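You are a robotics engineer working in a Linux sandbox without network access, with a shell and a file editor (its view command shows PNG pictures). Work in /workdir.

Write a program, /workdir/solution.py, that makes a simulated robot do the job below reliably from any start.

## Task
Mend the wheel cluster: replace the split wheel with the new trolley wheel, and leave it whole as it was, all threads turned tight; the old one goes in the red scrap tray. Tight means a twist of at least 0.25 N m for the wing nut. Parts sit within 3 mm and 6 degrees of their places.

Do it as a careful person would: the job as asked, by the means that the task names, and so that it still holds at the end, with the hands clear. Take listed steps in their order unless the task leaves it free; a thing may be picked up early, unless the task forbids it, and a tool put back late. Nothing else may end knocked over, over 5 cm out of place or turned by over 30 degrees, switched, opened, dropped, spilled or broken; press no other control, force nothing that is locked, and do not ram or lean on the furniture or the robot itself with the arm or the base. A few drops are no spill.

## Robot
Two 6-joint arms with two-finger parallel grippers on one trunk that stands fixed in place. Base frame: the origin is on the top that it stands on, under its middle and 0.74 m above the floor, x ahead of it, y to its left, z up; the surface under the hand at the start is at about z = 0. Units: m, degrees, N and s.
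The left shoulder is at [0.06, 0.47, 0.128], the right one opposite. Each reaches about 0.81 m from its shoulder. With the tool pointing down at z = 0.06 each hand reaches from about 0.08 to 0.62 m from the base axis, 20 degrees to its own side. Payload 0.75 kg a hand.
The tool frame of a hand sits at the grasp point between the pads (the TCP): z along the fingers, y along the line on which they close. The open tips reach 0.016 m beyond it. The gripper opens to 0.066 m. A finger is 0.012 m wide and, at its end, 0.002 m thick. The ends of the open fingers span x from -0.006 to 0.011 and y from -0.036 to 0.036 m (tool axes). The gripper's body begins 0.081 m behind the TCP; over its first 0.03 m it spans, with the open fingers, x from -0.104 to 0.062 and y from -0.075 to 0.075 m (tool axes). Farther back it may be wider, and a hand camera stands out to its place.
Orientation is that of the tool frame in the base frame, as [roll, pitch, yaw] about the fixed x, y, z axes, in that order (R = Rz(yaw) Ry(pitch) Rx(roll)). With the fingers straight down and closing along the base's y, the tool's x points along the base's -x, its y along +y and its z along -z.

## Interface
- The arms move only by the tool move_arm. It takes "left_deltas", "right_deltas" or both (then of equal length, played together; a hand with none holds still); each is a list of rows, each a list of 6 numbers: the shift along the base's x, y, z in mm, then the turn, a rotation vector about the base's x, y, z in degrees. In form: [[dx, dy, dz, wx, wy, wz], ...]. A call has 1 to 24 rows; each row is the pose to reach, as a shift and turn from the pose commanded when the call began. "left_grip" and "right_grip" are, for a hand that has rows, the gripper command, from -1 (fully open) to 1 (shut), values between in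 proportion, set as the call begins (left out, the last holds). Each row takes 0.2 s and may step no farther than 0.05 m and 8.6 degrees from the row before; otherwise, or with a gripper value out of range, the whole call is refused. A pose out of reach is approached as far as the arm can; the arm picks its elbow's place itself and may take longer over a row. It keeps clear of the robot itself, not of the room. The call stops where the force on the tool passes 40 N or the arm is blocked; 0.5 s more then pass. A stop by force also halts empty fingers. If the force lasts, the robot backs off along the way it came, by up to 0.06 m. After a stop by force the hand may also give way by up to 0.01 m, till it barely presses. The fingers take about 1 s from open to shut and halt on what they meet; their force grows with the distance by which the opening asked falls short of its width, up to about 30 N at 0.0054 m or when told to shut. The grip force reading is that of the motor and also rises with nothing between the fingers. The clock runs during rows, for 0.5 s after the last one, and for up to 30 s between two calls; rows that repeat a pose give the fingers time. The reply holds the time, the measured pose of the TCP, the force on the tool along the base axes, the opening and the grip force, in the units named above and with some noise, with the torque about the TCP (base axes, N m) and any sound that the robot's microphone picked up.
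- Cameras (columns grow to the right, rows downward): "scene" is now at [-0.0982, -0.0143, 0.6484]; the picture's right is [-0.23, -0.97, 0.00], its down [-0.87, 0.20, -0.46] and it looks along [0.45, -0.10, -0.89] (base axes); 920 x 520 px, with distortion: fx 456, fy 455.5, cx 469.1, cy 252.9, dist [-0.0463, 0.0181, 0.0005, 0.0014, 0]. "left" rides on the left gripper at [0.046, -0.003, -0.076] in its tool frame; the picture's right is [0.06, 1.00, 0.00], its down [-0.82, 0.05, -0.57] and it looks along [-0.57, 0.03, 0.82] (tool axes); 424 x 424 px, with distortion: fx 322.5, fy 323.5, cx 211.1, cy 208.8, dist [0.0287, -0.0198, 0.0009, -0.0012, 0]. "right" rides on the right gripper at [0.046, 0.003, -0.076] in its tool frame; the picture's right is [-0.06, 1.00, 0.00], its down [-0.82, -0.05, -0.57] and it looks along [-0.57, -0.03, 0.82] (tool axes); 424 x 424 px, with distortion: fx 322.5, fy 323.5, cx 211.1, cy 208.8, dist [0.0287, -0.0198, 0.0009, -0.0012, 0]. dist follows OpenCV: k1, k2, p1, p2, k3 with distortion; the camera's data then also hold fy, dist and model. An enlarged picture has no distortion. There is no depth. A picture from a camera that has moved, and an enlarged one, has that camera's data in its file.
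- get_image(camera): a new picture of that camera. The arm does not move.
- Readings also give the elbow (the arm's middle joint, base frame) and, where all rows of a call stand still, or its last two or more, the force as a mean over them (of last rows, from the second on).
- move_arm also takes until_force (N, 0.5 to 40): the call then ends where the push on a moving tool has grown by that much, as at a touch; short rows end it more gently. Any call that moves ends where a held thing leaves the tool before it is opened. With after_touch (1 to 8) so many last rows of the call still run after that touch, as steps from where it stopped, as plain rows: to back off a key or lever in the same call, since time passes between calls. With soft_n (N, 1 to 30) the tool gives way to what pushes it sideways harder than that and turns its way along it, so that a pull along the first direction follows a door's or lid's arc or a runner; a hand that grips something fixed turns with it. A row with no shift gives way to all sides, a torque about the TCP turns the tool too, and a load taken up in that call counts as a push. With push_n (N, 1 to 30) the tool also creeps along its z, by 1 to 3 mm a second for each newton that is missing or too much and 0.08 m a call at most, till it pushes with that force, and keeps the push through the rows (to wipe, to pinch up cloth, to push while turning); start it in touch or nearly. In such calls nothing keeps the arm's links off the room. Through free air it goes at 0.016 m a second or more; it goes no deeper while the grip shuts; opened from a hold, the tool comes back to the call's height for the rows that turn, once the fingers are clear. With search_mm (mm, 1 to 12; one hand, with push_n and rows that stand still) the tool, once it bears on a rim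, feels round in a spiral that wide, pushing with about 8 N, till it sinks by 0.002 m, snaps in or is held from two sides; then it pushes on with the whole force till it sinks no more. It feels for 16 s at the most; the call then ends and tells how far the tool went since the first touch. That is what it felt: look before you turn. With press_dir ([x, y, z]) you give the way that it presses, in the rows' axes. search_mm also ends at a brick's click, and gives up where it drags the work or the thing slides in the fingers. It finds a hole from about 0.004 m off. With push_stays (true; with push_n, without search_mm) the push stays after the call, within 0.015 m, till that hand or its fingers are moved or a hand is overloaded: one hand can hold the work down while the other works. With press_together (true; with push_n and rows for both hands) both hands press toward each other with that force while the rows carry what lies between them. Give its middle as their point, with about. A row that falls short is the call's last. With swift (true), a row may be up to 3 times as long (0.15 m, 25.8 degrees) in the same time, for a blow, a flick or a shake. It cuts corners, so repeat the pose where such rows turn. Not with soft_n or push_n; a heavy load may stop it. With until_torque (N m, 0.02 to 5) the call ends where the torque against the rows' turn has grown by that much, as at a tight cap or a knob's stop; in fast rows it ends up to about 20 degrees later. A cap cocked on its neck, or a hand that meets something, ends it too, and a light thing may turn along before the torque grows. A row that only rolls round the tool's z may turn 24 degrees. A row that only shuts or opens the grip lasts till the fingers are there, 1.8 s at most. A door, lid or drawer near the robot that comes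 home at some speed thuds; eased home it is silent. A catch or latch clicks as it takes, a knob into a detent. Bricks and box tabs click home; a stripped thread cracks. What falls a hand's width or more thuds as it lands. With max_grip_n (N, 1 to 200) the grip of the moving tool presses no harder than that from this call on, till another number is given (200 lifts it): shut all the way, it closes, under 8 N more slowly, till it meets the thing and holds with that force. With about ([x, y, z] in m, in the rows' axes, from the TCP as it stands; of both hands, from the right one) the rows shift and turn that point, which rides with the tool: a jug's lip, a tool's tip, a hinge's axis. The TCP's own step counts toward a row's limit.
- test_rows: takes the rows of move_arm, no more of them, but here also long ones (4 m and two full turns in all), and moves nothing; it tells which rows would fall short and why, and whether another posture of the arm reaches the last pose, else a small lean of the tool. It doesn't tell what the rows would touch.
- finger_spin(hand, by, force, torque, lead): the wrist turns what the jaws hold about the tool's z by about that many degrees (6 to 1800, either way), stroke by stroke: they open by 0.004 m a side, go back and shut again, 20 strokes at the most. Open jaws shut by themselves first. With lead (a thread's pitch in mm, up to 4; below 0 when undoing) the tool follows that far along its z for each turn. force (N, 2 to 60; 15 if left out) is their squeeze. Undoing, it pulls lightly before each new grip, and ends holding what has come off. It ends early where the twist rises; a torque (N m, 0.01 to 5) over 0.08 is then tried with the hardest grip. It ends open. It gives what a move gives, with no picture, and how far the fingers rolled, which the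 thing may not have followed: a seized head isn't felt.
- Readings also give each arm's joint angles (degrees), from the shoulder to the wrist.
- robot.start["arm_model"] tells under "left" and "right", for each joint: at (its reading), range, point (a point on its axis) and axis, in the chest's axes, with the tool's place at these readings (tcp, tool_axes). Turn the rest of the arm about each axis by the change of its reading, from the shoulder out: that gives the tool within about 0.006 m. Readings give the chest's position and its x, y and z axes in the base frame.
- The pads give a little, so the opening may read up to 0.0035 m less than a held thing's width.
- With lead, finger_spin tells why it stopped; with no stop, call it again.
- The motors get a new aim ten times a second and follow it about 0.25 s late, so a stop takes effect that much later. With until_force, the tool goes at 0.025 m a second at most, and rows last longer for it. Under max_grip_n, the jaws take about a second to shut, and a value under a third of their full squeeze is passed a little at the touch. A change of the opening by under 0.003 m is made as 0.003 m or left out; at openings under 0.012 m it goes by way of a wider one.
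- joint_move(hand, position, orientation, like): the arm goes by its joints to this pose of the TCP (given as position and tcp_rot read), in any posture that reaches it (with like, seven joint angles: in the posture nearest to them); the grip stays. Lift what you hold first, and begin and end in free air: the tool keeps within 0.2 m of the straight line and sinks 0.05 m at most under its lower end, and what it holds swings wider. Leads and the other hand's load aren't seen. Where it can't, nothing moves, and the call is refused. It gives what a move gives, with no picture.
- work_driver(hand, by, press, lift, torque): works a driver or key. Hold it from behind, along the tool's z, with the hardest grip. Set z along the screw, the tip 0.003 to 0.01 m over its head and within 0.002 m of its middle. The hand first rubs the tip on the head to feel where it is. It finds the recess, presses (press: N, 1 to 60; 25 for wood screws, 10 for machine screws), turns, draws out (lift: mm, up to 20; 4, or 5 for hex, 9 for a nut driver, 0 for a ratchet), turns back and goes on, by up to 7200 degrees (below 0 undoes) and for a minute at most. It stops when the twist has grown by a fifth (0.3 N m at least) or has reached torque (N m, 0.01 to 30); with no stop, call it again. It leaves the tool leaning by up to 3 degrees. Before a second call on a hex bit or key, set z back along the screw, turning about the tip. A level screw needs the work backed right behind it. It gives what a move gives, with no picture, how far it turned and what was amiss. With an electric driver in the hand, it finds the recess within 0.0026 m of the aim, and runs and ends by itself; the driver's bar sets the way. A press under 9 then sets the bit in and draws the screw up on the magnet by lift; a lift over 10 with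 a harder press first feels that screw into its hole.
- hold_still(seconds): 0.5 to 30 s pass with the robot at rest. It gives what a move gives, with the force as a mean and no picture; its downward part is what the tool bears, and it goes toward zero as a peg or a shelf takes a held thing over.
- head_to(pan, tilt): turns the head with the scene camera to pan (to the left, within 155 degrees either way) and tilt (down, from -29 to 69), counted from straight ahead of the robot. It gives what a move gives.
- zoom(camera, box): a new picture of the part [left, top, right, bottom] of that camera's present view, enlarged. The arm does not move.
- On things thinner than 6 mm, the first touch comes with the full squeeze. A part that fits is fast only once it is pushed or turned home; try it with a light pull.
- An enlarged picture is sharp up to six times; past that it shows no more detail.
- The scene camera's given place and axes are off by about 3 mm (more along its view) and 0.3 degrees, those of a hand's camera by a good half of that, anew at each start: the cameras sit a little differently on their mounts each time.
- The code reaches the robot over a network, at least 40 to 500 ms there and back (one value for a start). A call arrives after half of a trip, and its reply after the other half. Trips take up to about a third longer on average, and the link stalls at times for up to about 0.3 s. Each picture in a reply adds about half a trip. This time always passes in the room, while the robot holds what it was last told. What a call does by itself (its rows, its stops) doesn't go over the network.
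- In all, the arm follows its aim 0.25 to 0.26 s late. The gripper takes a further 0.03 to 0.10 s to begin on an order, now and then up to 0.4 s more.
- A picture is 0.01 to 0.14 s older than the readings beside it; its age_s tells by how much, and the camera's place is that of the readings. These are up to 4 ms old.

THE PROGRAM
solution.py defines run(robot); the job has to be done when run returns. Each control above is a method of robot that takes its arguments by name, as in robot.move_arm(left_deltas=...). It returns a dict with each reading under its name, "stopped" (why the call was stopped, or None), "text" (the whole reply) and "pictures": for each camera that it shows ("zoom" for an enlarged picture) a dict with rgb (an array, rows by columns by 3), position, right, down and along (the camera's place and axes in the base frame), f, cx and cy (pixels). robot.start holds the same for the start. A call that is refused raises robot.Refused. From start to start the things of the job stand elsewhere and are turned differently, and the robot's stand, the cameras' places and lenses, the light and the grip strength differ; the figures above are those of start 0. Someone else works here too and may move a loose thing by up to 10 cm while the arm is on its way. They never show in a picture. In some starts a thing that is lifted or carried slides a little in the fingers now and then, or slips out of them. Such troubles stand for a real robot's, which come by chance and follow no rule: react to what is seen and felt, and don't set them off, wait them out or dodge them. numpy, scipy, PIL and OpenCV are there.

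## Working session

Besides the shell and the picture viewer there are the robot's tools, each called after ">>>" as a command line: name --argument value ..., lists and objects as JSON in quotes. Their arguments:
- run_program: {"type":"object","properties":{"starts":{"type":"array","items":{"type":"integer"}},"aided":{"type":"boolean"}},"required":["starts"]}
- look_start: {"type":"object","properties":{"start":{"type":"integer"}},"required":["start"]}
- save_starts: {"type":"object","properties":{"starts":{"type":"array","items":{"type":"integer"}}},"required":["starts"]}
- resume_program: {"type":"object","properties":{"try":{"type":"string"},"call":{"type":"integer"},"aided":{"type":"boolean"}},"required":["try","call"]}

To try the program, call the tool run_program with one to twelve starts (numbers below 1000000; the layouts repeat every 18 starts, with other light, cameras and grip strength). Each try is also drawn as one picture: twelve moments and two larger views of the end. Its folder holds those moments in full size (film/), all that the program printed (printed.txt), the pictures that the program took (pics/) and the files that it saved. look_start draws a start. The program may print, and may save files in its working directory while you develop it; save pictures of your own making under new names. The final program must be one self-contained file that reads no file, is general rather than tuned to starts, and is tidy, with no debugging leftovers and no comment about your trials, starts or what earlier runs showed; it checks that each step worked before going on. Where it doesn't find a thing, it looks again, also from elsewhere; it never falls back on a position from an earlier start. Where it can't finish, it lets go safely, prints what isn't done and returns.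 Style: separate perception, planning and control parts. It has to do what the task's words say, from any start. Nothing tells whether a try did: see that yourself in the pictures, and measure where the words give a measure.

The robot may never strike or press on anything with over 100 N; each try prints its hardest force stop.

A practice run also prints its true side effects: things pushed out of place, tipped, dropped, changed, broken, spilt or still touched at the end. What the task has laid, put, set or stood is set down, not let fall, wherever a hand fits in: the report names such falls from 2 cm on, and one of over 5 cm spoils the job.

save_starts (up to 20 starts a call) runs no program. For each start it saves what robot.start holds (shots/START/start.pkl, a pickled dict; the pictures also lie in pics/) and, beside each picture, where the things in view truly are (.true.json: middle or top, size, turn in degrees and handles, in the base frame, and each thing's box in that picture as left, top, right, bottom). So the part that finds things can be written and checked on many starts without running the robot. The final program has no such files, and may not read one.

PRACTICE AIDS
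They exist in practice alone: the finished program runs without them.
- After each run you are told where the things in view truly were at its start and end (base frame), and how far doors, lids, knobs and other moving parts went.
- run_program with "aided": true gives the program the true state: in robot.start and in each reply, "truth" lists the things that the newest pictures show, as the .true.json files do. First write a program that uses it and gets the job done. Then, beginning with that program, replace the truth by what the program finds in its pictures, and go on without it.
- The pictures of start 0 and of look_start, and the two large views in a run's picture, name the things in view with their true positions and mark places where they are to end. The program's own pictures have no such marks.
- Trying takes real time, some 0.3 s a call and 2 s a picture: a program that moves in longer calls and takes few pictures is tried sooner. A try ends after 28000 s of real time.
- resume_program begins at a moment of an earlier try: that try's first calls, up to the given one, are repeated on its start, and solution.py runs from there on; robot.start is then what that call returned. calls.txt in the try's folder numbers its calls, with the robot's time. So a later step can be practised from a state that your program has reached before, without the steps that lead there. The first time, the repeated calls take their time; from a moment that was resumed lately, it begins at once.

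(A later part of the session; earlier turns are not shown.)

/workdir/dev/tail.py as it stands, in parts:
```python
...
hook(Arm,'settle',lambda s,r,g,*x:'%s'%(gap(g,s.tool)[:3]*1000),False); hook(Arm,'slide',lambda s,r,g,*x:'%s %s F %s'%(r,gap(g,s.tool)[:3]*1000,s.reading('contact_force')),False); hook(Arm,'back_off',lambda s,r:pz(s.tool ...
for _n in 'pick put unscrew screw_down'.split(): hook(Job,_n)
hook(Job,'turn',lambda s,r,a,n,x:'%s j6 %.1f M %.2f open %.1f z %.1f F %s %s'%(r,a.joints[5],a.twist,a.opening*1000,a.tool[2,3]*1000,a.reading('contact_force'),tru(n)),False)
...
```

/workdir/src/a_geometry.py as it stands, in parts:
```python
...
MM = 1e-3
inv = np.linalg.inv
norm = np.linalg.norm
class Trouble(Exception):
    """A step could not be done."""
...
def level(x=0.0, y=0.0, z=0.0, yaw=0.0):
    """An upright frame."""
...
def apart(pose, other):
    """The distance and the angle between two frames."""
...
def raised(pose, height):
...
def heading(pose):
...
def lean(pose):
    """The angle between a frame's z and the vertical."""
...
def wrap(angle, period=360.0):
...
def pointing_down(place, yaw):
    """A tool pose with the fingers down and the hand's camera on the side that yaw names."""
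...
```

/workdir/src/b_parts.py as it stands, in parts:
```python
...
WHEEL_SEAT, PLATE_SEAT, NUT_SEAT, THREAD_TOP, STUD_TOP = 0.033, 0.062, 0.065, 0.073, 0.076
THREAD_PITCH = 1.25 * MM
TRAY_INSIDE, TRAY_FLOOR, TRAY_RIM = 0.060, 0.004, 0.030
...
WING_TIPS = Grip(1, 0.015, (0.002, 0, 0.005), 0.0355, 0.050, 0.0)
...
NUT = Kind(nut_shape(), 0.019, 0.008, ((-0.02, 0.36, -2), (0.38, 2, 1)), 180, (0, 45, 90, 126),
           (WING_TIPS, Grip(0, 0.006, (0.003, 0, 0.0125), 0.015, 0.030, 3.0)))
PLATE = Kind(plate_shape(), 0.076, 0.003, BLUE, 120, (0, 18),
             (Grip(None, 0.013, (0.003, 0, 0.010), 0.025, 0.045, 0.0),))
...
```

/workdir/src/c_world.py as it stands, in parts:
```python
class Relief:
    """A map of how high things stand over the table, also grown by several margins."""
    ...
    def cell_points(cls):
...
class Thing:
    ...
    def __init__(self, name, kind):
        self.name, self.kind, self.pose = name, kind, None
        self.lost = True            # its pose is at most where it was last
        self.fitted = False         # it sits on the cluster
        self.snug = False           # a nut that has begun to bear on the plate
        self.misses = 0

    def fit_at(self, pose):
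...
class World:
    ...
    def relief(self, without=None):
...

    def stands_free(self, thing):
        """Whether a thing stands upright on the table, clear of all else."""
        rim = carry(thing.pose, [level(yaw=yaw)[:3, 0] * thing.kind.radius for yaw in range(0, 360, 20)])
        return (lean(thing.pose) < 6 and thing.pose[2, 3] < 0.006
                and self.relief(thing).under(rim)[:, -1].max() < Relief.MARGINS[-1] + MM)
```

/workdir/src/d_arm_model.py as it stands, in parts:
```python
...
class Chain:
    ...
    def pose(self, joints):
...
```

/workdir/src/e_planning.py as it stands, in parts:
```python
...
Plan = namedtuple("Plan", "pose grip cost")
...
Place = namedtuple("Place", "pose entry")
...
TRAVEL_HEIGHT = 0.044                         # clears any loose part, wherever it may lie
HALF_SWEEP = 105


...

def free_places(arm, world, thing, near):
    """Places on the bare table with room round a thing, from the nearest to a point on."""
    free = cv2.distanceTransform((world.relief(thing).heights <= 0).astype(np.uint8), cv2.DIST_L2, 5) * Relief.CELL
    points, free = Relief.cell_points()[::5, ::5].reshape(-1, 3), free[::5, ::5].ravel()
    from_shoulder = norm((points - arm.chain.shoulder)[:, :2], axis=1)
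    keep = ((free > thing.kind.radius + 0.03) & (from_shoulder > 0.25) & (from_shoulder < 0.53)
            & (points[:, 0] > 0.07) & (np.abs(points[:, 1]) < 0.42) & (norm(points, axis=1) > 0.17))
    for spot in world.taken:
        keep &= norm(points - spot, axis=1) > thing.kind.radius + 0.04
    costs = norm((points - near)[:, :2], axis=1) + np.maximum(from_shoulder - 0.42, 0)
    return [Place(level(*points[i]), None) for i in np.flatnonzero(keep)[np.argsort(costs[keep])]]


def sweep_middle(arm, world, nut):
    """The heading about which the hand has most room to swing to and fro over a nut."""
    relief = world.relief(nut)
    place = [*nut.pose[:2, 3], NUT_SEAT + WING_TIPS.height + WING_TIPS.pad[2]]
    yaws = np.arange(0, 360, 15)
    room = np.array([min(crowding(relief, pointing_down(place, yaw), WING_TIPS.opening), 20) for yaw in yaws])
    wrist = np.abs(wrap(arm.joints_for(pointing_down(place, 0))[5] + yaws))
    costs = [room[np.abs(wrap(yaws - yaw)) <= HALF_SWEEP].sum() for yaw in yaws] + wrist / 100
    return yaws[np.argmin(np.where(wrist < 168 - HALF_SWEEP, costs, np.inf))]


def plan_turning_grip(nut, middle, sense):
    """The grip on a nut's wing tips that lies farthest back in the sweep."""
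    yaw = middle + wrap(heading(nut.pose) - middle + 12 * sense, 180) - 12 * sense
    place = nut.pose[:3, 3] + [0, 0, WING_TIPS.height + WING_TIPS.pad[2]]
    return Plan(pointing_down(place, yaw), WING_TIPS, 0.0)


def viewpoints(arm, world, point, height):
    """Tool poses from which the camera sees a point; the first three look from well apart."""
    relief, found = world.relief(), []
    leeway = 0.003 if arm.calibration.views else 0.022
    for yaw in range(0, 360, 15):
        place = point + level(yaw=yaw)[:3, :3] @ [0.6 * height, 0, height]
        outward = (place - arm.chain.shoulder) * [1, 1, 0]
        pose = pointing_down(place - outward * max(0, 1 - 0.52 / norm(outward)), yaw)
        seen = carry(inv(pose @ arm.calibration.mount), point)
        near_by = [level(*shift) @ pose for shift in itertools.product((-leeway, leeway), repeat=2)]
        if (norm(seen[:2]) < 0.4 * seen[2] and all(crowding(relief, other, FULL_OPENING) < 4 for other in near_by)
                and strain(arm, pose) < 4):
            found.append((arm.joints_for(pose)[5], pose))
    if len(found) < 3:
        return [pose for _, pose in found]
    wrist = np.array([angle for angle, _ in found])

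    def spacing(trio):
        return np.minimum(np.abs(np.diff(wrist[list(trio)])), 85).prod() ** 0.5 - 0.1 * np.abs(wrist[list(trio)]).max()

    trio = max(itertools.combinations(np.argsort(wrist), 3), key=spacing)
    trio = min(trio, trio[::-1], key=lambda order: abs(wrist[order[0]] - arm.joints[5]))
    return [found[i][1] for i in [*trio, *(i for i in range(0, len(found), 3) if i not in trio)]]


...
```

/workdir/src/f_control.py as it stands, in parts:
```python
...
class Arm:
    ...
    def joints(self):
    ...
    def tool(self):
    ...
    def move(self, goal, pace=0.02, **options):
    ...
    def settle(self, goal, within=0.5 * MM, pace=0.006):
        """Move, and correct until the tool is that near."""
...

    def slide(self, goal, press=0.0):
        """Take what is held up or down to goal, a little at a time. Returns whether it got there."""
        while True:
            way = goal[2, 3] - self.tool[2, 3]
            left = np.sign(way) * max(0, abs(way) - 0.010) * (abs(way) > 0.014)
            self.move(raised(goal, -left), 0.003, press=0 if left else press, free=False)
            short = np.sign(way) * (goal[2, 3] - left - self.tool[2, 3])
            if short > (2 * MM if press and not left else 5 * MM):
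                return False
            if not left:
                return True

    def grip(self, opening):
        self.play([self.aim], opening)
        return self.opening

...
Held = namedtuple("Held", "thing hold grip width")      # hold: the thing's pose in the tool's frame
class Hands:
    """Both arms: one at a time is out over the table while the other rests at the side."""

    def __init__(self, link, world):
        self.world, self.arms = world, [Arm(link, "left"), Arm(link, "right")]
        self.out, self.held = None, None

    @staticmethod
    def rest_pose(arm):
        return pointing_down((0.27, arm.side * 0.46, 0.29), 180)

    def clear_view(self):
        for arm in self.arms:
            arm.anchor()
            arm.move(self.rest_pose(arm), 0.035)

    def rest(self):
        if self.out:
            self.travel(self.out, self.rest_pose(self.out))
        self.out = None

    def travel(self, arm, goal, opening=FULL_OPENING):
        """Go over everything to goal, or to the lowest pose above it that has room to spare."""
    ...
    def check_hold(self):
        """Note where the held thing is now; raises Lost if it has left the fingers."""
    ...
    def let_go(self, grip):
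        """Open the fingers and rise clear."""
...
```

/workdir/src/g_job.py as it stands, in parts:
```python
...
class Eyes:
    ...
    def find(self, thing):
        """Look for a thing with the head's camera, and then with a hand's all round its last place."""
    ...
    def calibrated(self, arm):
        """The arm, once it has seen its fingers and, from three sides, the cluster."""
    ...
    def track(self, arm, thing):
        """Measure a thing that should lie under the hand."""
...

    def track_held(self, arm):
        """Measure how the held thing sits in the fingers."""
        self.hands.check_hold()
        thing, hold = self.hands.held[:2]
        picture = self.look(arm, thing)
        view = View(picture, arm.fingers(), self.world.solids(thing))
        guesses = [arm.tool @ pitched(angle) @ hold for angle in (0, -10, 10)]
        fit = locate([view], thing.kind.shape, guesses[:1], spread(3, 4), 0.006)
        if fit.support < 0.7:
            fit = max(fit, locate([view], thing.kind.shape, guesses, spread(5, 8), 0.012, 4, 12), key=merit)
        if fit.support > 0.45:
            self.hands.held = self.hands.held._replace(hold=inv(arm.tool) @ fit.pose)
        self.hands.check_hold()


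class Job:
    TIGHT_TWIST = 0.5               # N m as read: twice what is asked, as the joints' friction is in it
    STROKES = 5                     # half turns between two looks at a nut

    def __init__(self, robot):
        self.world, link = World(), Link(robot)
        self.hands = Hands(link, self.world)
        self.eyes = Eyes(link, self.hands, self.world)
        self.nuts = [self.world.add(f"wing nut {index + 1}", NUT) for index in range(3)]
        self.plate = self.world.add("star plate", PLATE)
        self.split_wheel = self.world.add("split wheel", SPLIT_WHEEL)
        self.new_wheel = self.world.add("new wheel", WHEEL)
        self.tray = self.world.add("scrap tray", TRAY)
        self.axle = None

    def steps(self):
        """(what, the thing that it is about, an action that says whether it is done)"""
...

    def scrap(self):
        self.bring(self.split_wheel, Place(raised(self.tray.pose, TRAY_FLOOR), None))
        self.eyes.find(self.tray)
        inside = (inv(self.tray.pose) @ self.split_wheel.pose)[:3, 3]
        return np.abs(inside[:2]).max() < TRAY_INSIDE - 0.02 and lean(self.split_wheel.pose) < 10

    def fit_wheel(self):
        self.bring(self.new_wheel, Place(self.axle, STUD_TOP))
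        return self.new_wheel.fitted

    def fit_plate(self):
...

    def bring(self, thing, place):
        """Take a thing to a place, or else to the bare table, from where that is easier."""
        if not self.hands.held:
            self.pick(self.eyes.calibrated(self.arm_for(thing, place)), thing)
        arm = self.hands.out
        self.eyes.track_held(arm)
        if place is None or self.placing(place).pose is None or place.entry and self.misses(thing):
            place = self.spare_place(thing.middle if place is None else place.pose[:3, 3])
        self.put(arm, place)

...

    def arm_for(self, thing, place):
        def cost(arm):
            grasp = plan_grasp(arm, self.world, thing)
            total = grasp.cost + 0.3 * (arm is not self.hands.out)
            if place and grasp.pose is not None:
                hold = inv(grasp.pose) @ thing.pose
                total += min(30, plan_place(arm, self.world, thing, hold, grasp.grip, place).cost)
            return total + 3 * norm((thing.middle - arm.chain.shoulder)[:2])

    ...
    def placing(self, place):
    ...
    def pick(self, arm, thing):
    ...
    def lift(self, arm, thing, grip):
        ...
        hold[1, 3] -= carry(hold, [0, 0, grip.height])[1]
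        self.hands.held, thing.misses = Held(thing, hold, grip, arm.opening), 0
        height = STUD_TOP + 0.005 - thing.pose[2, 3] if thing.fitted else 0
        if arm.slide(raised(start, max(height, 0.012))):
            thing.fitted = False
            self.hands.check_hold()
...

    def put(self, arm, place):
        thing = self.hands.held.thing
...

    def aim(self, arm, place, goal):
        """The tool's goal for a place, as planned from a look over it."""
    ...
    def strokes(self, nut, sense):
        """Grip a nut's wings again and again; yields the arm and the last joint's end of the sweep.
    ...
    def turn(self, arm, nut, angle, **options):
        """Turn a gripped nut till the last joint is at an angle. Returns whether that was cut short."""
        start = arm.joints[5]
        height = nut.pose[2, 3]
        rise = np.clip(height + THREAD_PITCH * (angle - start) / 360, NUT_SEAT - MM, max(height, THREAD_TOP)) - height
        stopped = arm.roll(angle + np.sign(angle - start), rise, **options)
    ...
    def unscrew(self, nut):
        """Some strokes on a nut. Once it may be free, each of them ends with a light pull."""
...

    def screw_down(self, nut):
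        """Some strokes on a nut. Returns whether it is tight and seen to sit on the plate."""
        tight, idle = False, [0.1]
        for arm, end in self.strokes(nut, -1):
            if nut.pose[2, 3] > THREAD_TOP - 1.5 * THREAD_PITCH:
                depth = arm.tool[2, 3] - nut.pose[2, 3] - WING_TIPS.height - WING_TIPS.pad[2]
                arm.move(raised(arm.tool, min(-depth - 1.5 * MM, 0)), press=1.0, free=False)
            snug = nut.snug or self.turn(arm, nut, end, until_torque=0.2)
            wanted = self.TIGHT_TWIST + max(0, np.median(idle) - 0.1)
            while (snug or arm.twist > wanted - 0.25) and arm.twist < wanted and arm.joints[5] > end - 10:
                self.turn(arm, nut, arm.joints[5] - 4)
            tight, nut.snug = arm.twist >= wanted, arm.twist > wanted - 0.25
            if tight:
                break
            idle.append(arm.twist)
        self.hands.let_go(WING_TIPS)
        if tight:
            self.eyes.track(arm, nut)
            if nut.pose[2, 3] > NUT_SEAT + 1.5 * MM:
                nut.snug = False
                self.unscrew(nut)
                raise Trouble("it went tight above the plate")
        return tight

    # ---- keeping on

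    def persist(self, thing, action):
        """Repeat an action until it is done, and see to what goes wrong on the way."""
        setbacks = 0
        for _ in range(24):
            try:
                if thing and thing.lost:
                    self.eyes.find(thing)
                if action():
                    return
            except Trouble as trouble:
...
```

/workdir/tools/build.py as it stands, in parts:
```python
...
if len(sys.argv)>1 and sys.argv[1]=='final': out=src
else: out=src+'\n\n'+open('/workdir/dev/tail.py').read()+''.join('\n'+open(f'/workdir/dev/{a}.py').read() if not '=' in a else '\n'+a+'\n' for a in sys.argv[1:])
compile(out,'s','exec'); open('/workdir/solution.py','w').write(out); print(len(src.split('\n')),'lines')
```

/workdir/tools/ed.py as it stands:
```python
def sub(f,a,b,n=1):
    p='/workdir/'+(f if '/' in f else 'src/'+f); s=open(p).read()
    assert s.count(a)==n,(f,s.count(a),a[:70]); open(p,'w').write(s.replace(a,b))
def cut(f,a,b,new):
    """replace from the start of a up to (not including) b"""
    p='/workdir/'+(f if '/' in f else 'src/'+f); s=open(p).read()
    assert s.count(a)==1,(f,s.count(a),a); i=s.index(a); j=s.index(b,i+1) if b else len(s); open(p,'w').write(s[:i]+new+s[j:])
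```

```bash
cd /workdir; cat > /tmp/e.py <<'E'
exec(open('/workdir/tools/ed.py').read())
cut('f_control.py','    def slide(self','    def grip(self','''    def slide(self, goal, forces=(0,), slack=5 * MM):
        """Take what is held up or down to goal, a little at a time. Returns whether it got there.

        Where it lags by more than slack, the forces are tried one after another.
        """
        sense = np.sign(goal[2, 3] - self.tool[2, 3])
        while True:
            way = sense * (goal[2, 3] - self.tool[2, 3])
            left = way - 0.010 if way > 0.013 else 0
            step = raised(goal, -sense * left)
            for force in forces:
                self.move(step, (3 if left else 1.5) * MM, press=-sense * force, free=False)
                if sense * (step[2, 3] - self.tool[2, 3]) < (5 * MM if left else slack):
                    break
            else:
                return False
            if not left:
                return True

''')
sub('f_control.py','''    @staticmethod
    def rest_pose(arm):
        return pointing_down((0.27, arm.side * 0.46, 0.29), 180)
''','''    def rest_pose(self, arm):
        """Out of the head's view; with a load, low over the table."""
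        if self.held:
            return pointing_down((0.30, arm.side * 0.42, 0.07), heading(arm.tool))
        return pointing_down((0.27, arm.side * 0.46, 0.29), 180)
''')
sub('f_control.py','''            self.travel(self.out, self.rest_pose(self.out))
        self.out = None
''','''            self.travel(self.out, self.rest_pose(self.out))
        if not self.held:
            self.out = None
''')
sub('c_world.py','''        self.snug = False           # a nut that has begun to bear on the plate
        self.misses = 0
''','''        self.twist = 0.0            # how tight a nut is
''')
cut('e_planning.py','def free_places','def sweep_middle','''def free_places(arm, world, thing, near, kept=()):
    """Places on the bare table for a thing: first those that are roomy and near a point.

    kept: (point, radius) of patches that are to stay free.
    """
    bare = (world.relief(thing).heights <= 0).astype(np.uint8)
    points = Relief.cell_points()[::5, ::5].reshape(-1, 3)
    room = cv2.distanceTransform(bare, cv2.DIST_L2, 5)[::5, ::5].ravel() * Relief.CELL
    for point, radius in [*kept, *world.taken]:
        room = np.minimum(room, norm(points - point, axis=1) - radius)
    room -= thing.kind.radius
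    reach = norm((points - arm.chain.shoulder)[:, :2], axis=1)
    usable = ((room > 0.012) & (reach > 0.2) & (reach < 0.53) & (points[:, 0] > 0.07)
              & (np.abs(points[:, 1]) < 0.42) & (norm(points, axis=1) > 0.17))
    costs = norm((points - near)[:, :2], axis=1) + np.maximum(reach - 0.42, 0) + 8 * np.maximum(0.03 - room, 0)
    return [Place(level(*point), None) for point in points[usable][np.argsort(costs[usable])]]


''')
cut('e_planning.py','def plan_turning_grip','def viewpoints','''def plan_turning_grip(nut, middle, sense):
    """The grip on a nut's wing tips that lies farthest back in the sweep.

    To do it up, the fingers take it deeper, where they bear more twist, once it is on its thread.
    """
    yaw = middle + wrap(heading(nut.pose) - middle + 12 * sense, 180) - 12 * sense
    deeper = 2 * MM if sense < 0 and nut.pose[2, 3] < THREAD_TOP - THREAD_PITCH else 0
    return Plan(pointing_down(nut.pose[:3, 3] + [0, 0, TURNING_HEIGHT - deeper], yaw), WING_TIPS, 0.0)


''')
sub('e_planning.py','NUT_SEAT + WING_TIPS.height + WING_TIPS.pad[2]]','NUT_SEAT + TURNING_HEIGHT]')
sub('e_planning.py','HALF_SWEEP = 105\n','TURNING_HEIGHT = WING_TIPS.height + WING_TIPS.pad[2]\nHALF_SWEEP = 105\n')
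sub('g_job.py','''    STROKES = 5 ''','''    FIRM = (0, 3, 6)                # N beyond the usual, for a part that drags on its studs
    STROKES = 5 ''')
sub('g_job.py','''        self.axle = None
''','''        self.axle = None
        self.bad_grip = False       # the held thing would not go on
''')
cut('g_job.py','    def scrap(self)','    def fit_wheel','''    def scrap(self):
        wheel, tray = self.split_wheel, self.tray
        if tray.lost:
            self.eyes.find(tray)
        if self.hands.held or not self.world.in_tray(wheel, tray):
            self.bring(wheel, Place(raised(tray.pose, TRAY_FLOOR), None), tray)
            self.eyes.find(tray)
        return self.world.in_tray(wheel, tray)

''')
sub('c_world.py','''    def stands_free(''','''    @staticmethod
    def in_tray(thing, tray):
        local = inv(tray.pose) @ thing.pose
        return np.abs(local[:2, 3]).max() < TRAY_INSIDE - 0.02 and min(lean(local), 180 - lean(local)) < 10

    def stands_free(''')
cut('g_job.py','    def bring(self','    def arm_for','''    def bring(self, thing, place, holder=None):
        """Take a thing to a place, or else to the bare table, from where that is easier.

        holder: the loose thing that the place is in.
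        """
        if not self.hands.held:
            self.pick(self.eyes.calibrated(self.arm_for(thing, place)), thing)
        arm = self.hands.out
        self.eyes.track_held(arm)
        if place is None or self.bad_grip or self.placing(place).pose is None:
            place, holder = self.spare_place(thing.middle if place is None else place.pose[:3, 3]), None
        goal = self.aim(arm, place)
        if holder:
            self.eyes.confirm(arm, holder)
        self.put(arm, place, goal)

    def spare_place(self, near):
        """A place on the bare table for the held thing: the nearest good one, or else the best.

        The best patch for the star plate, which needs the most room, is kept for it.
        """
        arm, thing, kept = self.hands.out, self.hands.held.thing, []
        if thing is not self.plate and self.plate.fitted:
            kept = [(place.pose[:3, 3], PLATE.radius + 0.01)
                    for place in free_places(arm, self.world, self.plate, self.plate.middle)[:1]]
        places = free_places(arm, self.world, thing, near, kept)[:150:3]
        if not places:
            raise Trouble("there is no room on the table")
        return min(places, key=lambda place: max(self.placing(place).cost, 2))

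''')
sub('g_job.py','self.hands.held, thing.misses = Held(thing, hold, grip, arm.opening), 0','self.hands.held, self.bad_grip = Held(thing, hold, grip, arm.opening), False')
sub('g_job.py','if arm.slide(raised(start, max(height, 0.012))):\n            thing.fitted = False','if arm.slide(raised(start, max(height, 0.012)), (0,) if thing.kind is NUT and thing.fitted else self.FIRM):\n            thing.fitted = False')
cut('g_job.py','    def put(self','    def aim(self','''    def put(self, arm, place, goal):
        thing, _, grip, _ = self.hands.held
        if place.entry:
            self.thread_on(arm, place, goal)
        elif not arm.slide(goal):
            self.world.taken.append((place.pose[:3, 3], thing.kind.radius))
            raise Trouble("something lies in its way")
        self.hands.check_hold()
        self.hands.let_go(grip)
        self.eyes.track(arm, thing)
        if place.entry and norm((thing.pose - place.pose)[:3, 3]) < 2.5 * MM and lean(thing.pose) < 6:
            thing.fit_at(level(*place.pose[:3, 3], heading(thing.pose)))

    def thread_on(self, arm, place, goal):
        """Lower the held thing over its studs; where it catches, again from a little aside."""
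        over = place.entry + 0.004 - place.pose[2, 3]
        for shift in np.array([(0, 0), (1, 0), (-0.5, 0.9), (-0.5, -0.9)]) * MM:
            arm.settle(raised(goal, over), MM)
            goal = level(*shift) @ self.aim(arm, place, goal)
            arm.settle(raised(goal, over), 0.35 * MM)
            if arm.slide(goal, self.FIRM, 1.8 * MM):
                return
            arm.slide(raised(goal, over), self.FIRM)
        self.bad_grip = True
        raise Trouble("it does not go on")

''')
sub('g_job.py','def aim(self, arm, place, goal):','def aim(self, arm, place, goal=None):')
sub('g_job.py','''    def track_held(self, arm):''','''    def confirm(self, arm, thing):
        """See that a thing under the hand is still in its place."""
        before = thing.pose
        try:
            self.track(arm, thing)
        except Lost:
            self.find(thing)
            raise Trouble(f"the {thing.name} had to be sought again") from None
        if apart(thing.pose, before)[0] > 0.012:
            raise Trouble(f"the {thing.name} has moved")

    def track_held(self, arm):''')
cut('g_job.py','''        start = arm.joints[5]
        height = nut''','''        rise = np.clip''','''        start, width, height = arm.joints[5], arm.opening, nut.pose[2, 3]
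''')
sub('g_job.py','start, width, height = arm.joints[5], arm.opening, nut.pose[2, 3]','start, height = arm.joints[5], nut.pose[2, 3]')
cut('g_job.py','    def screw_down(self','    # ---- keeping on','''    def screw_down(self, nut):
        """Some strokes on a nut. Returns whether it is tight and seen to sit on the plate."""
        for arm, end in self.strokes(nut, -1):
            height = nut.pose[2, 3]
            if height > THREAD_TOP - 1.5 * THREAD_PITCH:
                lower = min(height + TURNING_HEIGHT - 1.5 * MM - arm.tool[2, 3], 0)
                arm.move(raised(arm.tool, lower), press=1.0, free=False)
            near_seat = height < NUT_SEAT + THREAD_PITCH or nut.twist > 0.25
            if (near_seat or self.turn(arm, nut, end, until_torque=0.2)) and not self.tighten(arm, nut, end):
                break
            if nut.twist >= self.TIGHT_TWIST:
                break
        self.hands.let_go(WING_TIPS)
        if nut.twist < self.TIGHT_TWIST:
            return False
        self.eyes.track(arm, nut)
        if nut.pose[2, 3] > NUT_SEAT + 2 * MM:
            nut.twist = 0.0
            self.unscrew(nut)
            raise Trouble("it went tight above the plate")
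        return True

    def tighten(self, arm, nut, end):
        """Turn on in steps that get smaller as the twist grows. Returns whether the grip held."""
        width, twist = arm.opening, min(nut.twist, self.TIGHT_TWIST - 0.1)
        nut.twist = twist
        while nut.twist < self.TIGHT_TWIST and arm.joints[5] > end + 2:
            step = np.clip((self.TIGHT_TWIST - max(twist, nut.twist)) / 0.03, 3, 15)
            self.turn(arm, nut, max(arm.joints[5] - step, end))
            if arm.opening < width - 1.7 * MM:
                return False
            twist, nut.twist = arm.twist, (twist + arm.twist) / 2
        return True

''')
sub('dev/tail.py',"'pick put unscrew screw_down'","'pick put unscrew screw_down'")
E
python3 /tmp/e.py; python3 tools/build.py; grep -n "track_held right\|put right" runs/017_start0/dbg.txt | cut -c1-60; ls runs/017_start0/ov | sed -n '1,200p' | grep -E "^03[1-3]"
```

```text
1834 lines
281: 320  714.4  track_held right -> hold (2.3 -0.2 23.0 h-1
282: 320  714.4  put right (185.2 -289.8 4.0 h81.8 l0.0)
285: 322  721.2   track_held right -> hold (2.2 -0.1 22.9 h-
304: 340  758.7  track_held right -> hold (3.2 -0.2 23.1 h10
305: 340  758.7  put right (182.3 71.7 33.0 h-180.0 l0.0)
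309: 342  763.5   track_held right -> hold (3.2 -0.2 23.2 h1
313: 349  773.2   track_held right -> hold (3.2 -0.2 23.1 h1
0320_clu.jpg
0320_loc37.jpg
0322_loc38.jpg
0328_loc39.jpg
0332_loc40.jpg
0335_loc41.jpg
```

```bash
cd /workdir; ls; ls runs | tail -20; wc -l src/* solution.py
```

```text
dev
pics
runs
shots
solution.py
src
start0
tools
view
012_start121
012_start122
012_start123
012_start124
012_start125
013_start0
014_start0
014_start11
014_start15
014_start2
015_start15
016_start15
017_start0
017_start11
017_start15
017_start4
018_start0
018_start15
019_start0
019_start15
   130 src/a_geometry.py
   165 src/b_parts.py
   252 src/c_perception.py
   151 src/c_world.py
   124 src/d_arm_model.py
   228 src/e_planning.py
   274 src/f_control.py
   509 src/g_job.py
  1934 solution.py
  3767 total
```

```bash
cd /workdir; cat src/g_job.py
```

```text
# ========================================================================= the job

class Eyes:
    """Takes the pictures that it needs, and keeps the world's poses up to date."""

    HEAD_POSES = ((0, 62), (30, 58), (-30, 58), (0, 45))
    SURE = 0.55                     # the share of a shape's edges that has to be seen

    def __init__(self, link, hands, world):
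        self.link, self.hands, self.world = link, hands, world
        self.head_correction = np.eye(4)

    def overview(self, box=None):
        picture = self.link.picture("scene", box)
        picture.pose = self.head_correction @ picture.pose
        return picture

    def overviews(self):
        self.hands.rest()
        for pan, tilt in self.HEAD_POSES:
            self.link.call("head_to", pan=pan, tilt=tilt)
            yield self.overview()

    def enlarged(self, picture, point, radius):
        half = max(45, 2.6 * radius * picture.scale_at(point))
        size = np.array([picture.width, picture.height])
        middle = np.clip(picture.project(point), half, size - half)
        return self.overview([*(middle - half), *(middle + half)])

    def search(self, picture, kind, near=None, fingers=()):
        """The best fit of a kind of thing at the patches of its colour, or None."""
        known, fits = [*fingers, *self.world.solids()], []
        relief = self.world.relief() if kind.grips else Relief([], self.world.clutter)
        points = [relief.meet(picture, patch, kind.middle) for patch in colour_patches(picture, kind, known)[:12]]
        points = [point for point in points if point is not None]
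        if near is not None:
            points = [point for point in points if norm((point - near)[:2]) < 0.2] or points
        for point in points[:6]:
            close = picture if fingers or not kind.grips else self.enlarged(picture, point, kind.radius)
            view = self.world.view(close, None, point[2] - kind.middle + 0.01, fingers)
            fits.append(identify([view], kind, point, 0.012 + 0.3 * kind.radius))
            if fits[-1].support > 0.78:
                break
        return max((fit for fit in fits if fit.support > self.SURE and fit.count > 25), key=merit, default=None)

    def find_cluster(self):
        """Fix the world's frame by the cluster. Returns the stud of the split wheel."""
        for picture in self.overviews():
            fit = self.search(picture, CLUSTER)
            if fit:
                cluster = level(*fit.pose[:2, 3], 0, heading(fit.pose))
                split_stud = darkest_wheel(picture, fit.pose)
                self.head_correction = cluster @ inv(fit.pose)
                self.world.set_cluster(cluster, split_stud)
                return split_stud
        raise Trouble("the cluster is not to be seen")

    def find(self, thing):
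        """Look for a thing with the head's camera, and then with a hand's all round its last place."""
        near = None if thing.pose is None else thing.middle
        thing.lost, thing.fitted = True, False
        fits = (self.search(picture, thing.kind, near) for picture in self.overviews())
        fit = next(filter(None, itertools.chain(fits, self.search_by_hand(thing.kind, near))), None)
        if fit is None:
            raise Trouble(f"the {thing.name} is not to be seen")
        thing.pose, thing.lost = fit.pose, False
        if near is not None and thing.kind.grips:
            self.examine(thing)
        elif lean(thing.pose) < 10:
            thing.pose = raised(upright(thing.pose), -thing.pose[2, 3])

    def tour(self, arm, point, height):
        """Take the hand from one viewpoint over a point to the next."""
        for pose in viewpoints(arm, self.world, point, height):
            with suppress(NoWay):
                self.hands.travel(arm, pose)
                yield pose

    def search_by_hand(self, kind, near):
        for point in ([] if near is None else [near * [1, 1, 0]]) + [self.world.cluster[:3, 3]]:
            arm = self.nearest_arm(point)
            for _ in itertools.islice(self.tour(arm, point, 0.17), 6):
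                yield self.search(arm.look(), kind, near, arm.fingers())

    def examine(self, thing):
        """Measure how a thing lies, from several sides."""
        arm = self.nearest_arm(thing.middle)
        views = [self.world.view(self.look(arm, thing), thing, thing.pose[2, 3] + 0.005, arm.fingers())
                 for _ in itertools.islice(self.tour(arm, thing.middle, 0.055 + thing.kind.radius), 3)]
        if views:
            fit = max(identify(views, thing.kind, thing.middle, 0.012),
                      locate(views, thing.kind.shape, [thing.pose], spread(8, 15), 0.012, 2, 12), key=merit)
            if fit.support < self.SURE:
                raise Lost("it does not look the same from near by")
            thing.pose = upright(fit.pose) if lean(fit.pose) < 4 else fit.pose
            thing.fitted = self.world.on_stud(thing)

    def map_clutter(self):
        self.world.clutter = clutter_heights(next(self.overviews()), self.world.solids())

    def nearest_arm(self, point):
        return self.calibrated(min(self.hands.arms, key=lambda arm: norm(point - arm.chain.shoulder)))

    def cluster_shape(self, without=None):
        return moved(self.world.solids(without), inv(self.world.cluster))

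    def calibrated(self, arm):
        """The arm, once it has seen its fingers and, from three sides, the cluster."""
        calibration, cluster = arm.calibration, self.world.cluster
        if len(calibration.views) >= 3:
            return arm
        for _ in self.tour(arm, cluster[:3, 3] + [0, 0, 0.05], 0.105):
            picture = arm.look()
            if not calibration.finger_views:
                fit = locate([View(picture, [], [])], finger_shape(arm.opening), [arm.tool], spread(2, 0.3), 0.006)
                if fit.support > 0.4:
                    calibration.add_fingers(inv(picture.pose) @ fit.pose, fit.covariance)
                    picture.pose = arm.tool @ calibration.mount
            guesses = [cluster @ level(yaw=turn) for turn in (0, -6, 6)]
            fit = locate([View(picture, arm.fingers(), [])], self.cluster_shape(), guesses, spread(20, 5), 0.045, 4, 10)
            if fit.support > self.SURE and fit.count > 120:
                calibration.add_view(arm.joints, inv(picture.pose) @ fit.pose, fit.covariance, cluster)
            if len(calibration.views) >= 3:
                return arm
        raise Trouble(f"the {arm.hand} hand's camera does not make out the cluster")

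    def look(self, arm, subject):
        """A picture from a hand; over the board, the arm's pose is corrected by what it shows."""
        picture, cluster = arm.look(), self.world.cluster
        if self.world.over_board(subject.pose):
            before = arm.calibration.correction
            fit = refine([View(picture, arm.fingers(), [])], self.cluster_shape(), cluster,
                         before @ cluster, spread(1.5, 0.25))
            if fit.support > self.SURE and fit.count > 60:
                arm.calibration.correction = cluster @ inv(fit.pose) @ before
                picture.pose = arm.tool @ arm.calibration.mount
        return picture

    def track(self, arm, thing):
        """Measure a thing that should lie under the hand."""
        kind, level_now = thing.kind, lean(thing.pose) < 4
        view = self.world.view(self.look(arm, thing), thing, thing.pose[2, 3], arm.fingers())
        turns = np.arange(-kind.period / 2, kind.period / 2, 15) if level_now and kind.period else [0]
        sigma = spread((1, 1, 2), (1, 1, 10)) if thing.fitted else spread((10, 10, 2.5), (2, 2, 10))
        fit = locate([view], kind.shape, [thing.pose @ level(yaw=turn) for turn in turns], sigma,
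                     0.005 if thing.fitted else 0.02, 4)
        if fit.support < self.SURE or fit.count < 25:
            raise Lost("it is not where it was")
        if thing.fitted and abs(fit.pose[2, 3] - thing.pose[2, 3]) < 2 * MM:
            known = level(*thing.pose[:3, 3], heading(fit.pose))
            fit = refine([view], kind.shape, fit.pose, known, spread((1, 1, 0.05), (0.2, 0.2, 10)), 3)
        thing.pose = upright(fit.pose) if lean(fit.pose) < 4 else fit.pose

    def confirm(self, arm, thing):
        """See that a thing under the hand is still in its place."""
        before = thing.pose
        try:
            self.track(arm, thing)
        except Lost:
            self.find(thing)
            raise Trouble(f"the {thing.name} had to be sought again") from None
        if apart(thing.pose, before)[0] > 0.012:
            raise Trouble(f"the {thing.name} has moved")

    def track_held(self, arm):
        """Measure how the held thing sits in the fingers."""
        self.hands.check_hold()
        thing, hold = self.hands.held[:2]
        picture = self.look(arm, thing)
        view = View(picture, arm.fingers(), self.world.solids(thing))
        guesses = [arm.tool @ pitched(angle) @ hold for angle in (0, -10, 10)]
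        fit = locate([view], thing.kind.shape, guesses[:1], spread(3, 4), 0.006)
        if fit.support < 0.7:
            fit = max(fit, locate([view], thing.kind.shape, guesses, spread(5, 8), 0.012, 4, 12), key=merit)
        if fit.support > 0.45:
            self.hands.held = self.hands.held._replace(hold=inv(arm.tool) @ fit.pose)
        self.hands.check_hold()


class Job:
    TIGHT_TWIST = 0.5               # N m as read: twice what is asked, as the joints' friction is in it
    FIRM = (0, 3, 6)                # N beyond the usual, for a part that drags on its studs
    STROKES = 5                     # half turns between two looks at a nut

    def __init__(self, robot):
        self.world, link = World(), Link(robot)
        self.hands = Hands(link, self.world)
        self.eyes = Eyes(link, self.hands, self.world)
        self.nuts = [self.world.add(f"wing nut {index + 1}", NUT) for index in range(3)]
        self.plate = self.world.add("star plate", PLATE)
        self.split_wheel = self.world.add("split wheel", SPLIT_WHEEL)
        self.new_wheel = self.world.add("new wheel", WHEEL)
        self.tray = self.world.add("scrap tray", TRAY)
        self.axle = None
        self.bad_grip = False       # the held thing would not go on

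    def steps(self):
        """(what, the thing that it is about, an action that says whether it is done)"""
        return [
            ("find the parts", None, self.survey),
            *((f"take off {nut.name}", nut, partial(self.take_off, nut)) for nut in self.nuts),
            ("take off the star plate", self.plate, partial(self.lay_down, self.plate)),
            ("put the split wheel in the scrap tray", self.split_wheel, self.scrap),
            ("fit the new wheel", self.new_wheel, self.fit_wheel),
            ("put the star plate back", self.plate, self.fit_plate),
            *((f"tighten {nut.name}", nut, partial(self.fasten, index)) for index, nut in enumerate(self.nuts)),
        ]

    # ---- the steps

    def survey(self):
        self.hands.clear_view()
        split_stud = self.eyes.find_cluster()
        cluster = self.world.cluster
        self.axle = cluster @ stud_frame(split_stud, WHEEL_SEAT)
        self.split_wheel.fit_at(self.axle)
        self.plate.fit_at(raised(cluster, PLATE_SEAT))
        for index, nut in enumerate(self.nuts):
            nut.fit_at(level(*(cluster @ stud_frame(index, NUT_SEAT))[:3, 3], heading(cluster)))
        self.eyes.find(self.tray)
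        self.eyes.find(self.new_wheel)
        self.eyes.map_clutter()
        return True

    def take_off(self, nut):
        if not nut.fitted:
            return self.lay_down(nut)
        self.unscrew(nut)
        return False

    def lay_down(self, thing):
        if self.hands.held or not self.world.stands_free(thing):
            self.bring(thing, None)
        return self.world.stands_free(thing)

    def scrap(self):
        wheel, tray = self.split_wheel, self.tray
        if tray.lost:
            self.eyes.find(tray)
        if self.hands.held or not self.world.in_tray(wheel, tray):
            self.bring(wheel, Place(raised(tray.pose, TRAY_FLOOR), None), tray)
            self.eyes.find(tray)
        return self.world.in_tray(wheel, tray)

    def fit_wheel(self):
        self.bring(self.new_wheel, Place(self.axle, STUD_TOP))
        return self.new_wheel.fitted

    def fit_plate(self):
        self.bring(self.plate, Place(raised(self.world.cluster, PLATE_SEAT), STUD_TOP))
        return self.plate.fitted

    def fasten(self, index):
        if self.nuts[index].fitted:
            return self.screw_down(self.nuts[index])
        self.bring(self.nuts[index], Place(self.world.cluster @ stud_frame(index, THREAD_TOP), STUD_TOP))
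        return False

    # ---- carrying

    def bring(self, thing, place, holder=None):
        """Take a thing to a place, or else to the bare table, from where that is easier.

        holder: the loose thing that the place is in.
        """
        if not self.hands.held:
            self.pick(self.eyes.calibrated(self.arm_for(thing, place)), thing)
        arm = self.hands.out
        self.eyes.track_held(arm)
        if place is None or self.bad_grip or self.placing(place).pose is None:
            place, holder = self.spare_place(thing.middle if place is None else place.pose[:3, 3]), None
        goal = self.aim(arm, place)
        if holder:
            self.eyes.confirm(arm, holder)
        self.put(arm, place, goal)

    def spare_place(self, near):
        """A place on the bare table for the held thing: the nearest good one, or else the best.

        The best patch for the star plate, which needs the most room, is kept for it.
        """
        arm, thing, kept = self.hands.out, self.hands.held.thing, []
        if thing is not self.plate and self.plate.fitted:
            kept = [(place.pose[:3, 3], PLATE.radius + 0.01)
                    for place in free_places(arm, self.world, self.plate, self.plate.middle)[:1]]
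        places = free_places(arm, self.world, thing, near, kept)[:150:3]
        if not places:
            raise Trouble("there is no room on the table")
        return min(places, key=lambda place: max(self.placing(place).cost, 2))

    def arm_for(self, thing, place):
        def cost(arm):
            grasp = plan_grasp(arm, self.world, thing)
            total = grasp.cost + 0.3 * (arm is not self.hands.out)
            if place and grasp.pose is not None:
                hold = inv(grasp.pose) @ thing.pose
                total += min(30, plan_place(arm, self.world, thing, hold, grasp.grip, place).cost)
            return total + 3 * norm((thing.middle - arm.chain.shoulder)[:2])

        return min(self.hands.arms, key=cost)

    def placing(self, place):
        return plan_place(self.hands.out, self.world, *self.hands.held[:3], place)

    def reach(self, arm, thing, planner):
        """Hover over a thing, measure it, and take the open fingers down round it."""
        plan = planner()
        for _ in range(4):
            if plan.pose is None:
                break
            try:
                self.hands.travel(arm, plan.pose, plan.grip.opening)
                self.eyes.track(arm, thing)
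                before, plan = plan, planner()
                if plan.grip == before.grip and np.less(apart(plan.pose, before.pose), (0.006, 12)).all():
                    arm.settle(raised(plan.pose, min(0.025, arm.tool[2, 3] - plan.pose[2, 3])), MM)
                    arm.settle(plan.pose)
                    return plan
            except Trouble as trouble:
                if not isinstance(trouble, Lost):
                    arm.failures.append(plan.pose)
                raise
        raise Lost("the hand finds no way to grip it")

    def pick(self, arm, thing):
        grip = self.reach(arm, thing, partial(plan_grasp, arm, self.world, thing)).grip
        self.hands.shut(grip)
        if not self.lift(arm, thing, grip):
            self.hands.let_go(grip)
            raise Trouble("it does not come off")

    def lift(self, arm, thing, grip):
        """Raise what the fingers have shut on, with only a light pull. Returns whether it came."""
        start, hold = arm.tool, inv(arm.tool) @ thing.pose
        hold[1, 3] -= carry(hold, [0, 0, grip.height])[1]
        self.hands.held, self.bad_grip = Held(thing, hold, grip, arm.opening), False
        height = STUD_TOP + 0.005 - thing.pose[2, 3] if thing.fitted else 0
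        if arm.slide(raised(start, max(height, 0.012)), (0,) if thing.kind is NUT and thing.fitted else self.FIRM):
            thing.fitted = False
            self.hands.check_hold()
            return True
        arm.move(start, 0.003, free=False)
        self.hands.held = None
        return False

    def put(self, arm, place, goal):
        thing, _, grip, _ = self.hands.held
        if place.entry:
            self.thread_on(arm, place, goal)
        elif not arm.slide(goal):
            self.world.taken.append((place.pose[:3, 3], thing.kind.radius))
            raise Trouble("something lies in its way")
        self.hands.check_hold()
        self.hands.let_go(grip)
        self.eyes.track(arm, thing)
        if place.entry and norm((thing.pose - place.pose)[:3, 3]) < 2.5 * MM and lean(thing.pose) < 6:
            thing.fit_at(level(*place.pose[:3, 3], heading(thing.pose)))

    def thread_on(self, arm, place, goal):
        """Lower the held thing over its studs; where it catches, again from a little aside."""
        over = place.entry + 0.004 - place.pose[2, 3]
        for shift in np.array([(0, 0), (1, 0), (-0.5, 0.9), (-0.5, -0.9)]) * MM:
            arm.settle(raised(goal, over), MM)
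            goal = level(*shift) @ self.aim(arm, place, goal)
            arm.settle(raised(goal, over), 0.35 * MM)
            if arm.slide(goal, self.FIRM, 1.8 * MM):
                return
            arm.slide(raised(goal, over), self.FIRM)
        self.bad_grip = True
        raise Trouble("it does not go on")

    def aim(self, arm, place, goal=None):
        """The tool's goal for a place, as planned from a look over it."""
        for _ in range(3):
            if goal is None:
                goal = self.placing(place).pose
                if goal is None:
                    break
                self.hands.travel(arm, goal)
            self.eyes.track_held(arm)
            before, goal = goal, self.placing(place).pose
            if goal is not None and np.less(apart(goal, before), (0.008, 8)).all():
                return goal
            goal = None
        raise Trouble("the hand finds no way to set it down")

    # ---- turning

    def strokes(self, nut, sense):
        """Grip a nut's wings again and again; yields the arm and the last joint's end of the sweep.

        The caller turns the nut each time; sense is 1 to undo it and -1 to do it up.
        """
        arm = self.eyes.nearest_arm(nut.middle)
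        middle = sweep_middle(arm, self.world, nut)
        self.reach(arm, nut, partial(plan_turning_grip, nut, middle, sense))
        end = arm.joints[5] + 90 * sense - wrap(heading(arm.tool) - middle)
        for stroke in range(self.STROKES):
            if stroke:
                arm.roll(arm.joints[5] - 180 * sense, wait=4, opening=WING_TIPS.opening)
            self.hands.shut(WING_TIPS)
            yield arm, end

    def turn(self, arm, nut, angle, **options):
        """Turn a gripped nut till the last joint is at an angle. Returns whether that was cut short."""
        start, height = arm.joints[5], nut.pose[2, 3]
        rise = np.clip(height + THREAD_PITCH * (angle - start) / 360, NUT_SEAT - MM, max(height, THREAD_TOP)) - height
        stopped = arm.roll(angle + np.sign(angle - start), rise, **options)
        turned = arm.joints[5] - start
        nut.pose = nut.pose @ level(z=rise * min(1, abs(turned) / max(abs(angle - start), 1)), yaw=turned)
        if arm.opening < WING_TIPS.width - 4 * MM:
            raise Trouble("the fingers slipped off its wings")
        return bool(stopped)

    def unscrew(self, nut):
        """Some strokes on a nut. Once it may be free, each of them ends with a light pull."""
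        for arm, end in self.strokes(nut, 1):
            if self.turn(arm, nut, end):
                raise Trouble("it does not turn")
            if nut.pose[2, 3] > THREAD_TOP - 1.3 * THREAD_PITCH and self.lift(arm, nut, WING_TIPS):
                return
        self.hands.let_go(WING_TIPS)

    def screw_down(self, nut):
        """Some strokes on a nut. Returns whether it is tight and seen to sit on the plate."""
        for arm, end in self.strokes(nut, -1):
            height = nut.pose[2, 3]
            if height > THREAD_TOP - 1.5 * THREAD_PITCH:
                lower = min(height + TURNING_HEIGHT - 1.5 * MM - arm.tool[2, 3], 0)
                arm.move(raised(arm.tool, lower), press=1.0, free=False)
            near_seat = height < NUT_SEAT + THREAD_PITCH or nut.twist > 0.25
            if (near_seat or self.turn(arm, nut, end, until_torque=0.2)) and not self.tighten(arm, nut, end):
                break
            if nut.twist >= self.TIGHT_TWIST:
                break
        self.hands.let_go(WING_TIPS)
        if nut.twist < self.TIGHT_TWIST:
            return False
        self.eyes.track(arm, nut)
        if nut.pose[2, 3] > NUT_SEAT + 2 * MM:
            nut.twist = 0.0
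            self.unscrew(nut)
            raise Trouble("it went tight above the plate")
        return True

    def tighten(self, arm, nut, end):
        """Turn on in steps that get smaller as the twist grows. Returns whether the grip held."""
        width, twist = arm.opening, min(nut.twist, self.TIGHT_TWIST - 0.1)
        nut.twist = twist
        while nut.twist < self.TIGHT_TWIST and arm.joints[5] > end + 2:
            step = np.clip((self.TIGHT_TWIST - max(twist, nut.twist)) / 0.03, 3, 15)
            self.turn(arm, nut, max(arm.joints[5] - step, end))
            if arm.opening < width - 1.7 * MM:
                return False
            twist, nut.twist = arm.twist, (twist + arm.twist) / 2
        return True

    # ---- keeping on

    def persist(self, thing, action):
        """Repeat an action until it is done, and see to what goes wrong on the way."""
        setbacks = 0
        for _ in range(24):
            try:
                if thing and thing.lost:
                    self.eyes.find(thing)
                if action():
                    return
            except Trouble as trouble:
                setbacks += 1
                if thing is None or setbacks > 8:
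                    raise
                print(f"  {thing.name}: {trouble}")
                self.steady(thing, trouble)
        raise Trouble("it does not get any further")

    def steady(self, thing, trouble):
        """After a setback: find out what the hand still holds, and open it if that is nothing."""
        if self.hands.held:
            try:
                return self.hands.check_hold()
            except Lost as loss:
                trouble = loss
        thing.lost |= isinstance(trouble, Lost)
        if self.hands.out and self.hands.out.opening < WING_TIPS.opening - 0.008:
            self.hands.out.grip(WING_TIPS.opening)

    def finish(self):
        """Set down what is still held, and take the hands away."""
        if self.hands.held:
            self.persist(self.hands.held.thing, lambda: not self.hands.held or self.lay_down(self.hands.held.thing))
        self.hands.rest()


def run(robot):
    job = Job(robot)
    steps = job.steps()
    try:
        while steps:
            job.persist(*steps[0][1:])
            print(f"Done: {steps.pop(0)[0]}.")
    except Trouble as trouble:
        print(f"Stopped: {trouble}. Not done: {'; '.join(step[0] for step in steps)}.")
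    try:
        job.finish()
    except Trouble as trouble:
        print(f"The hands are not clear: {trouble}.")
```

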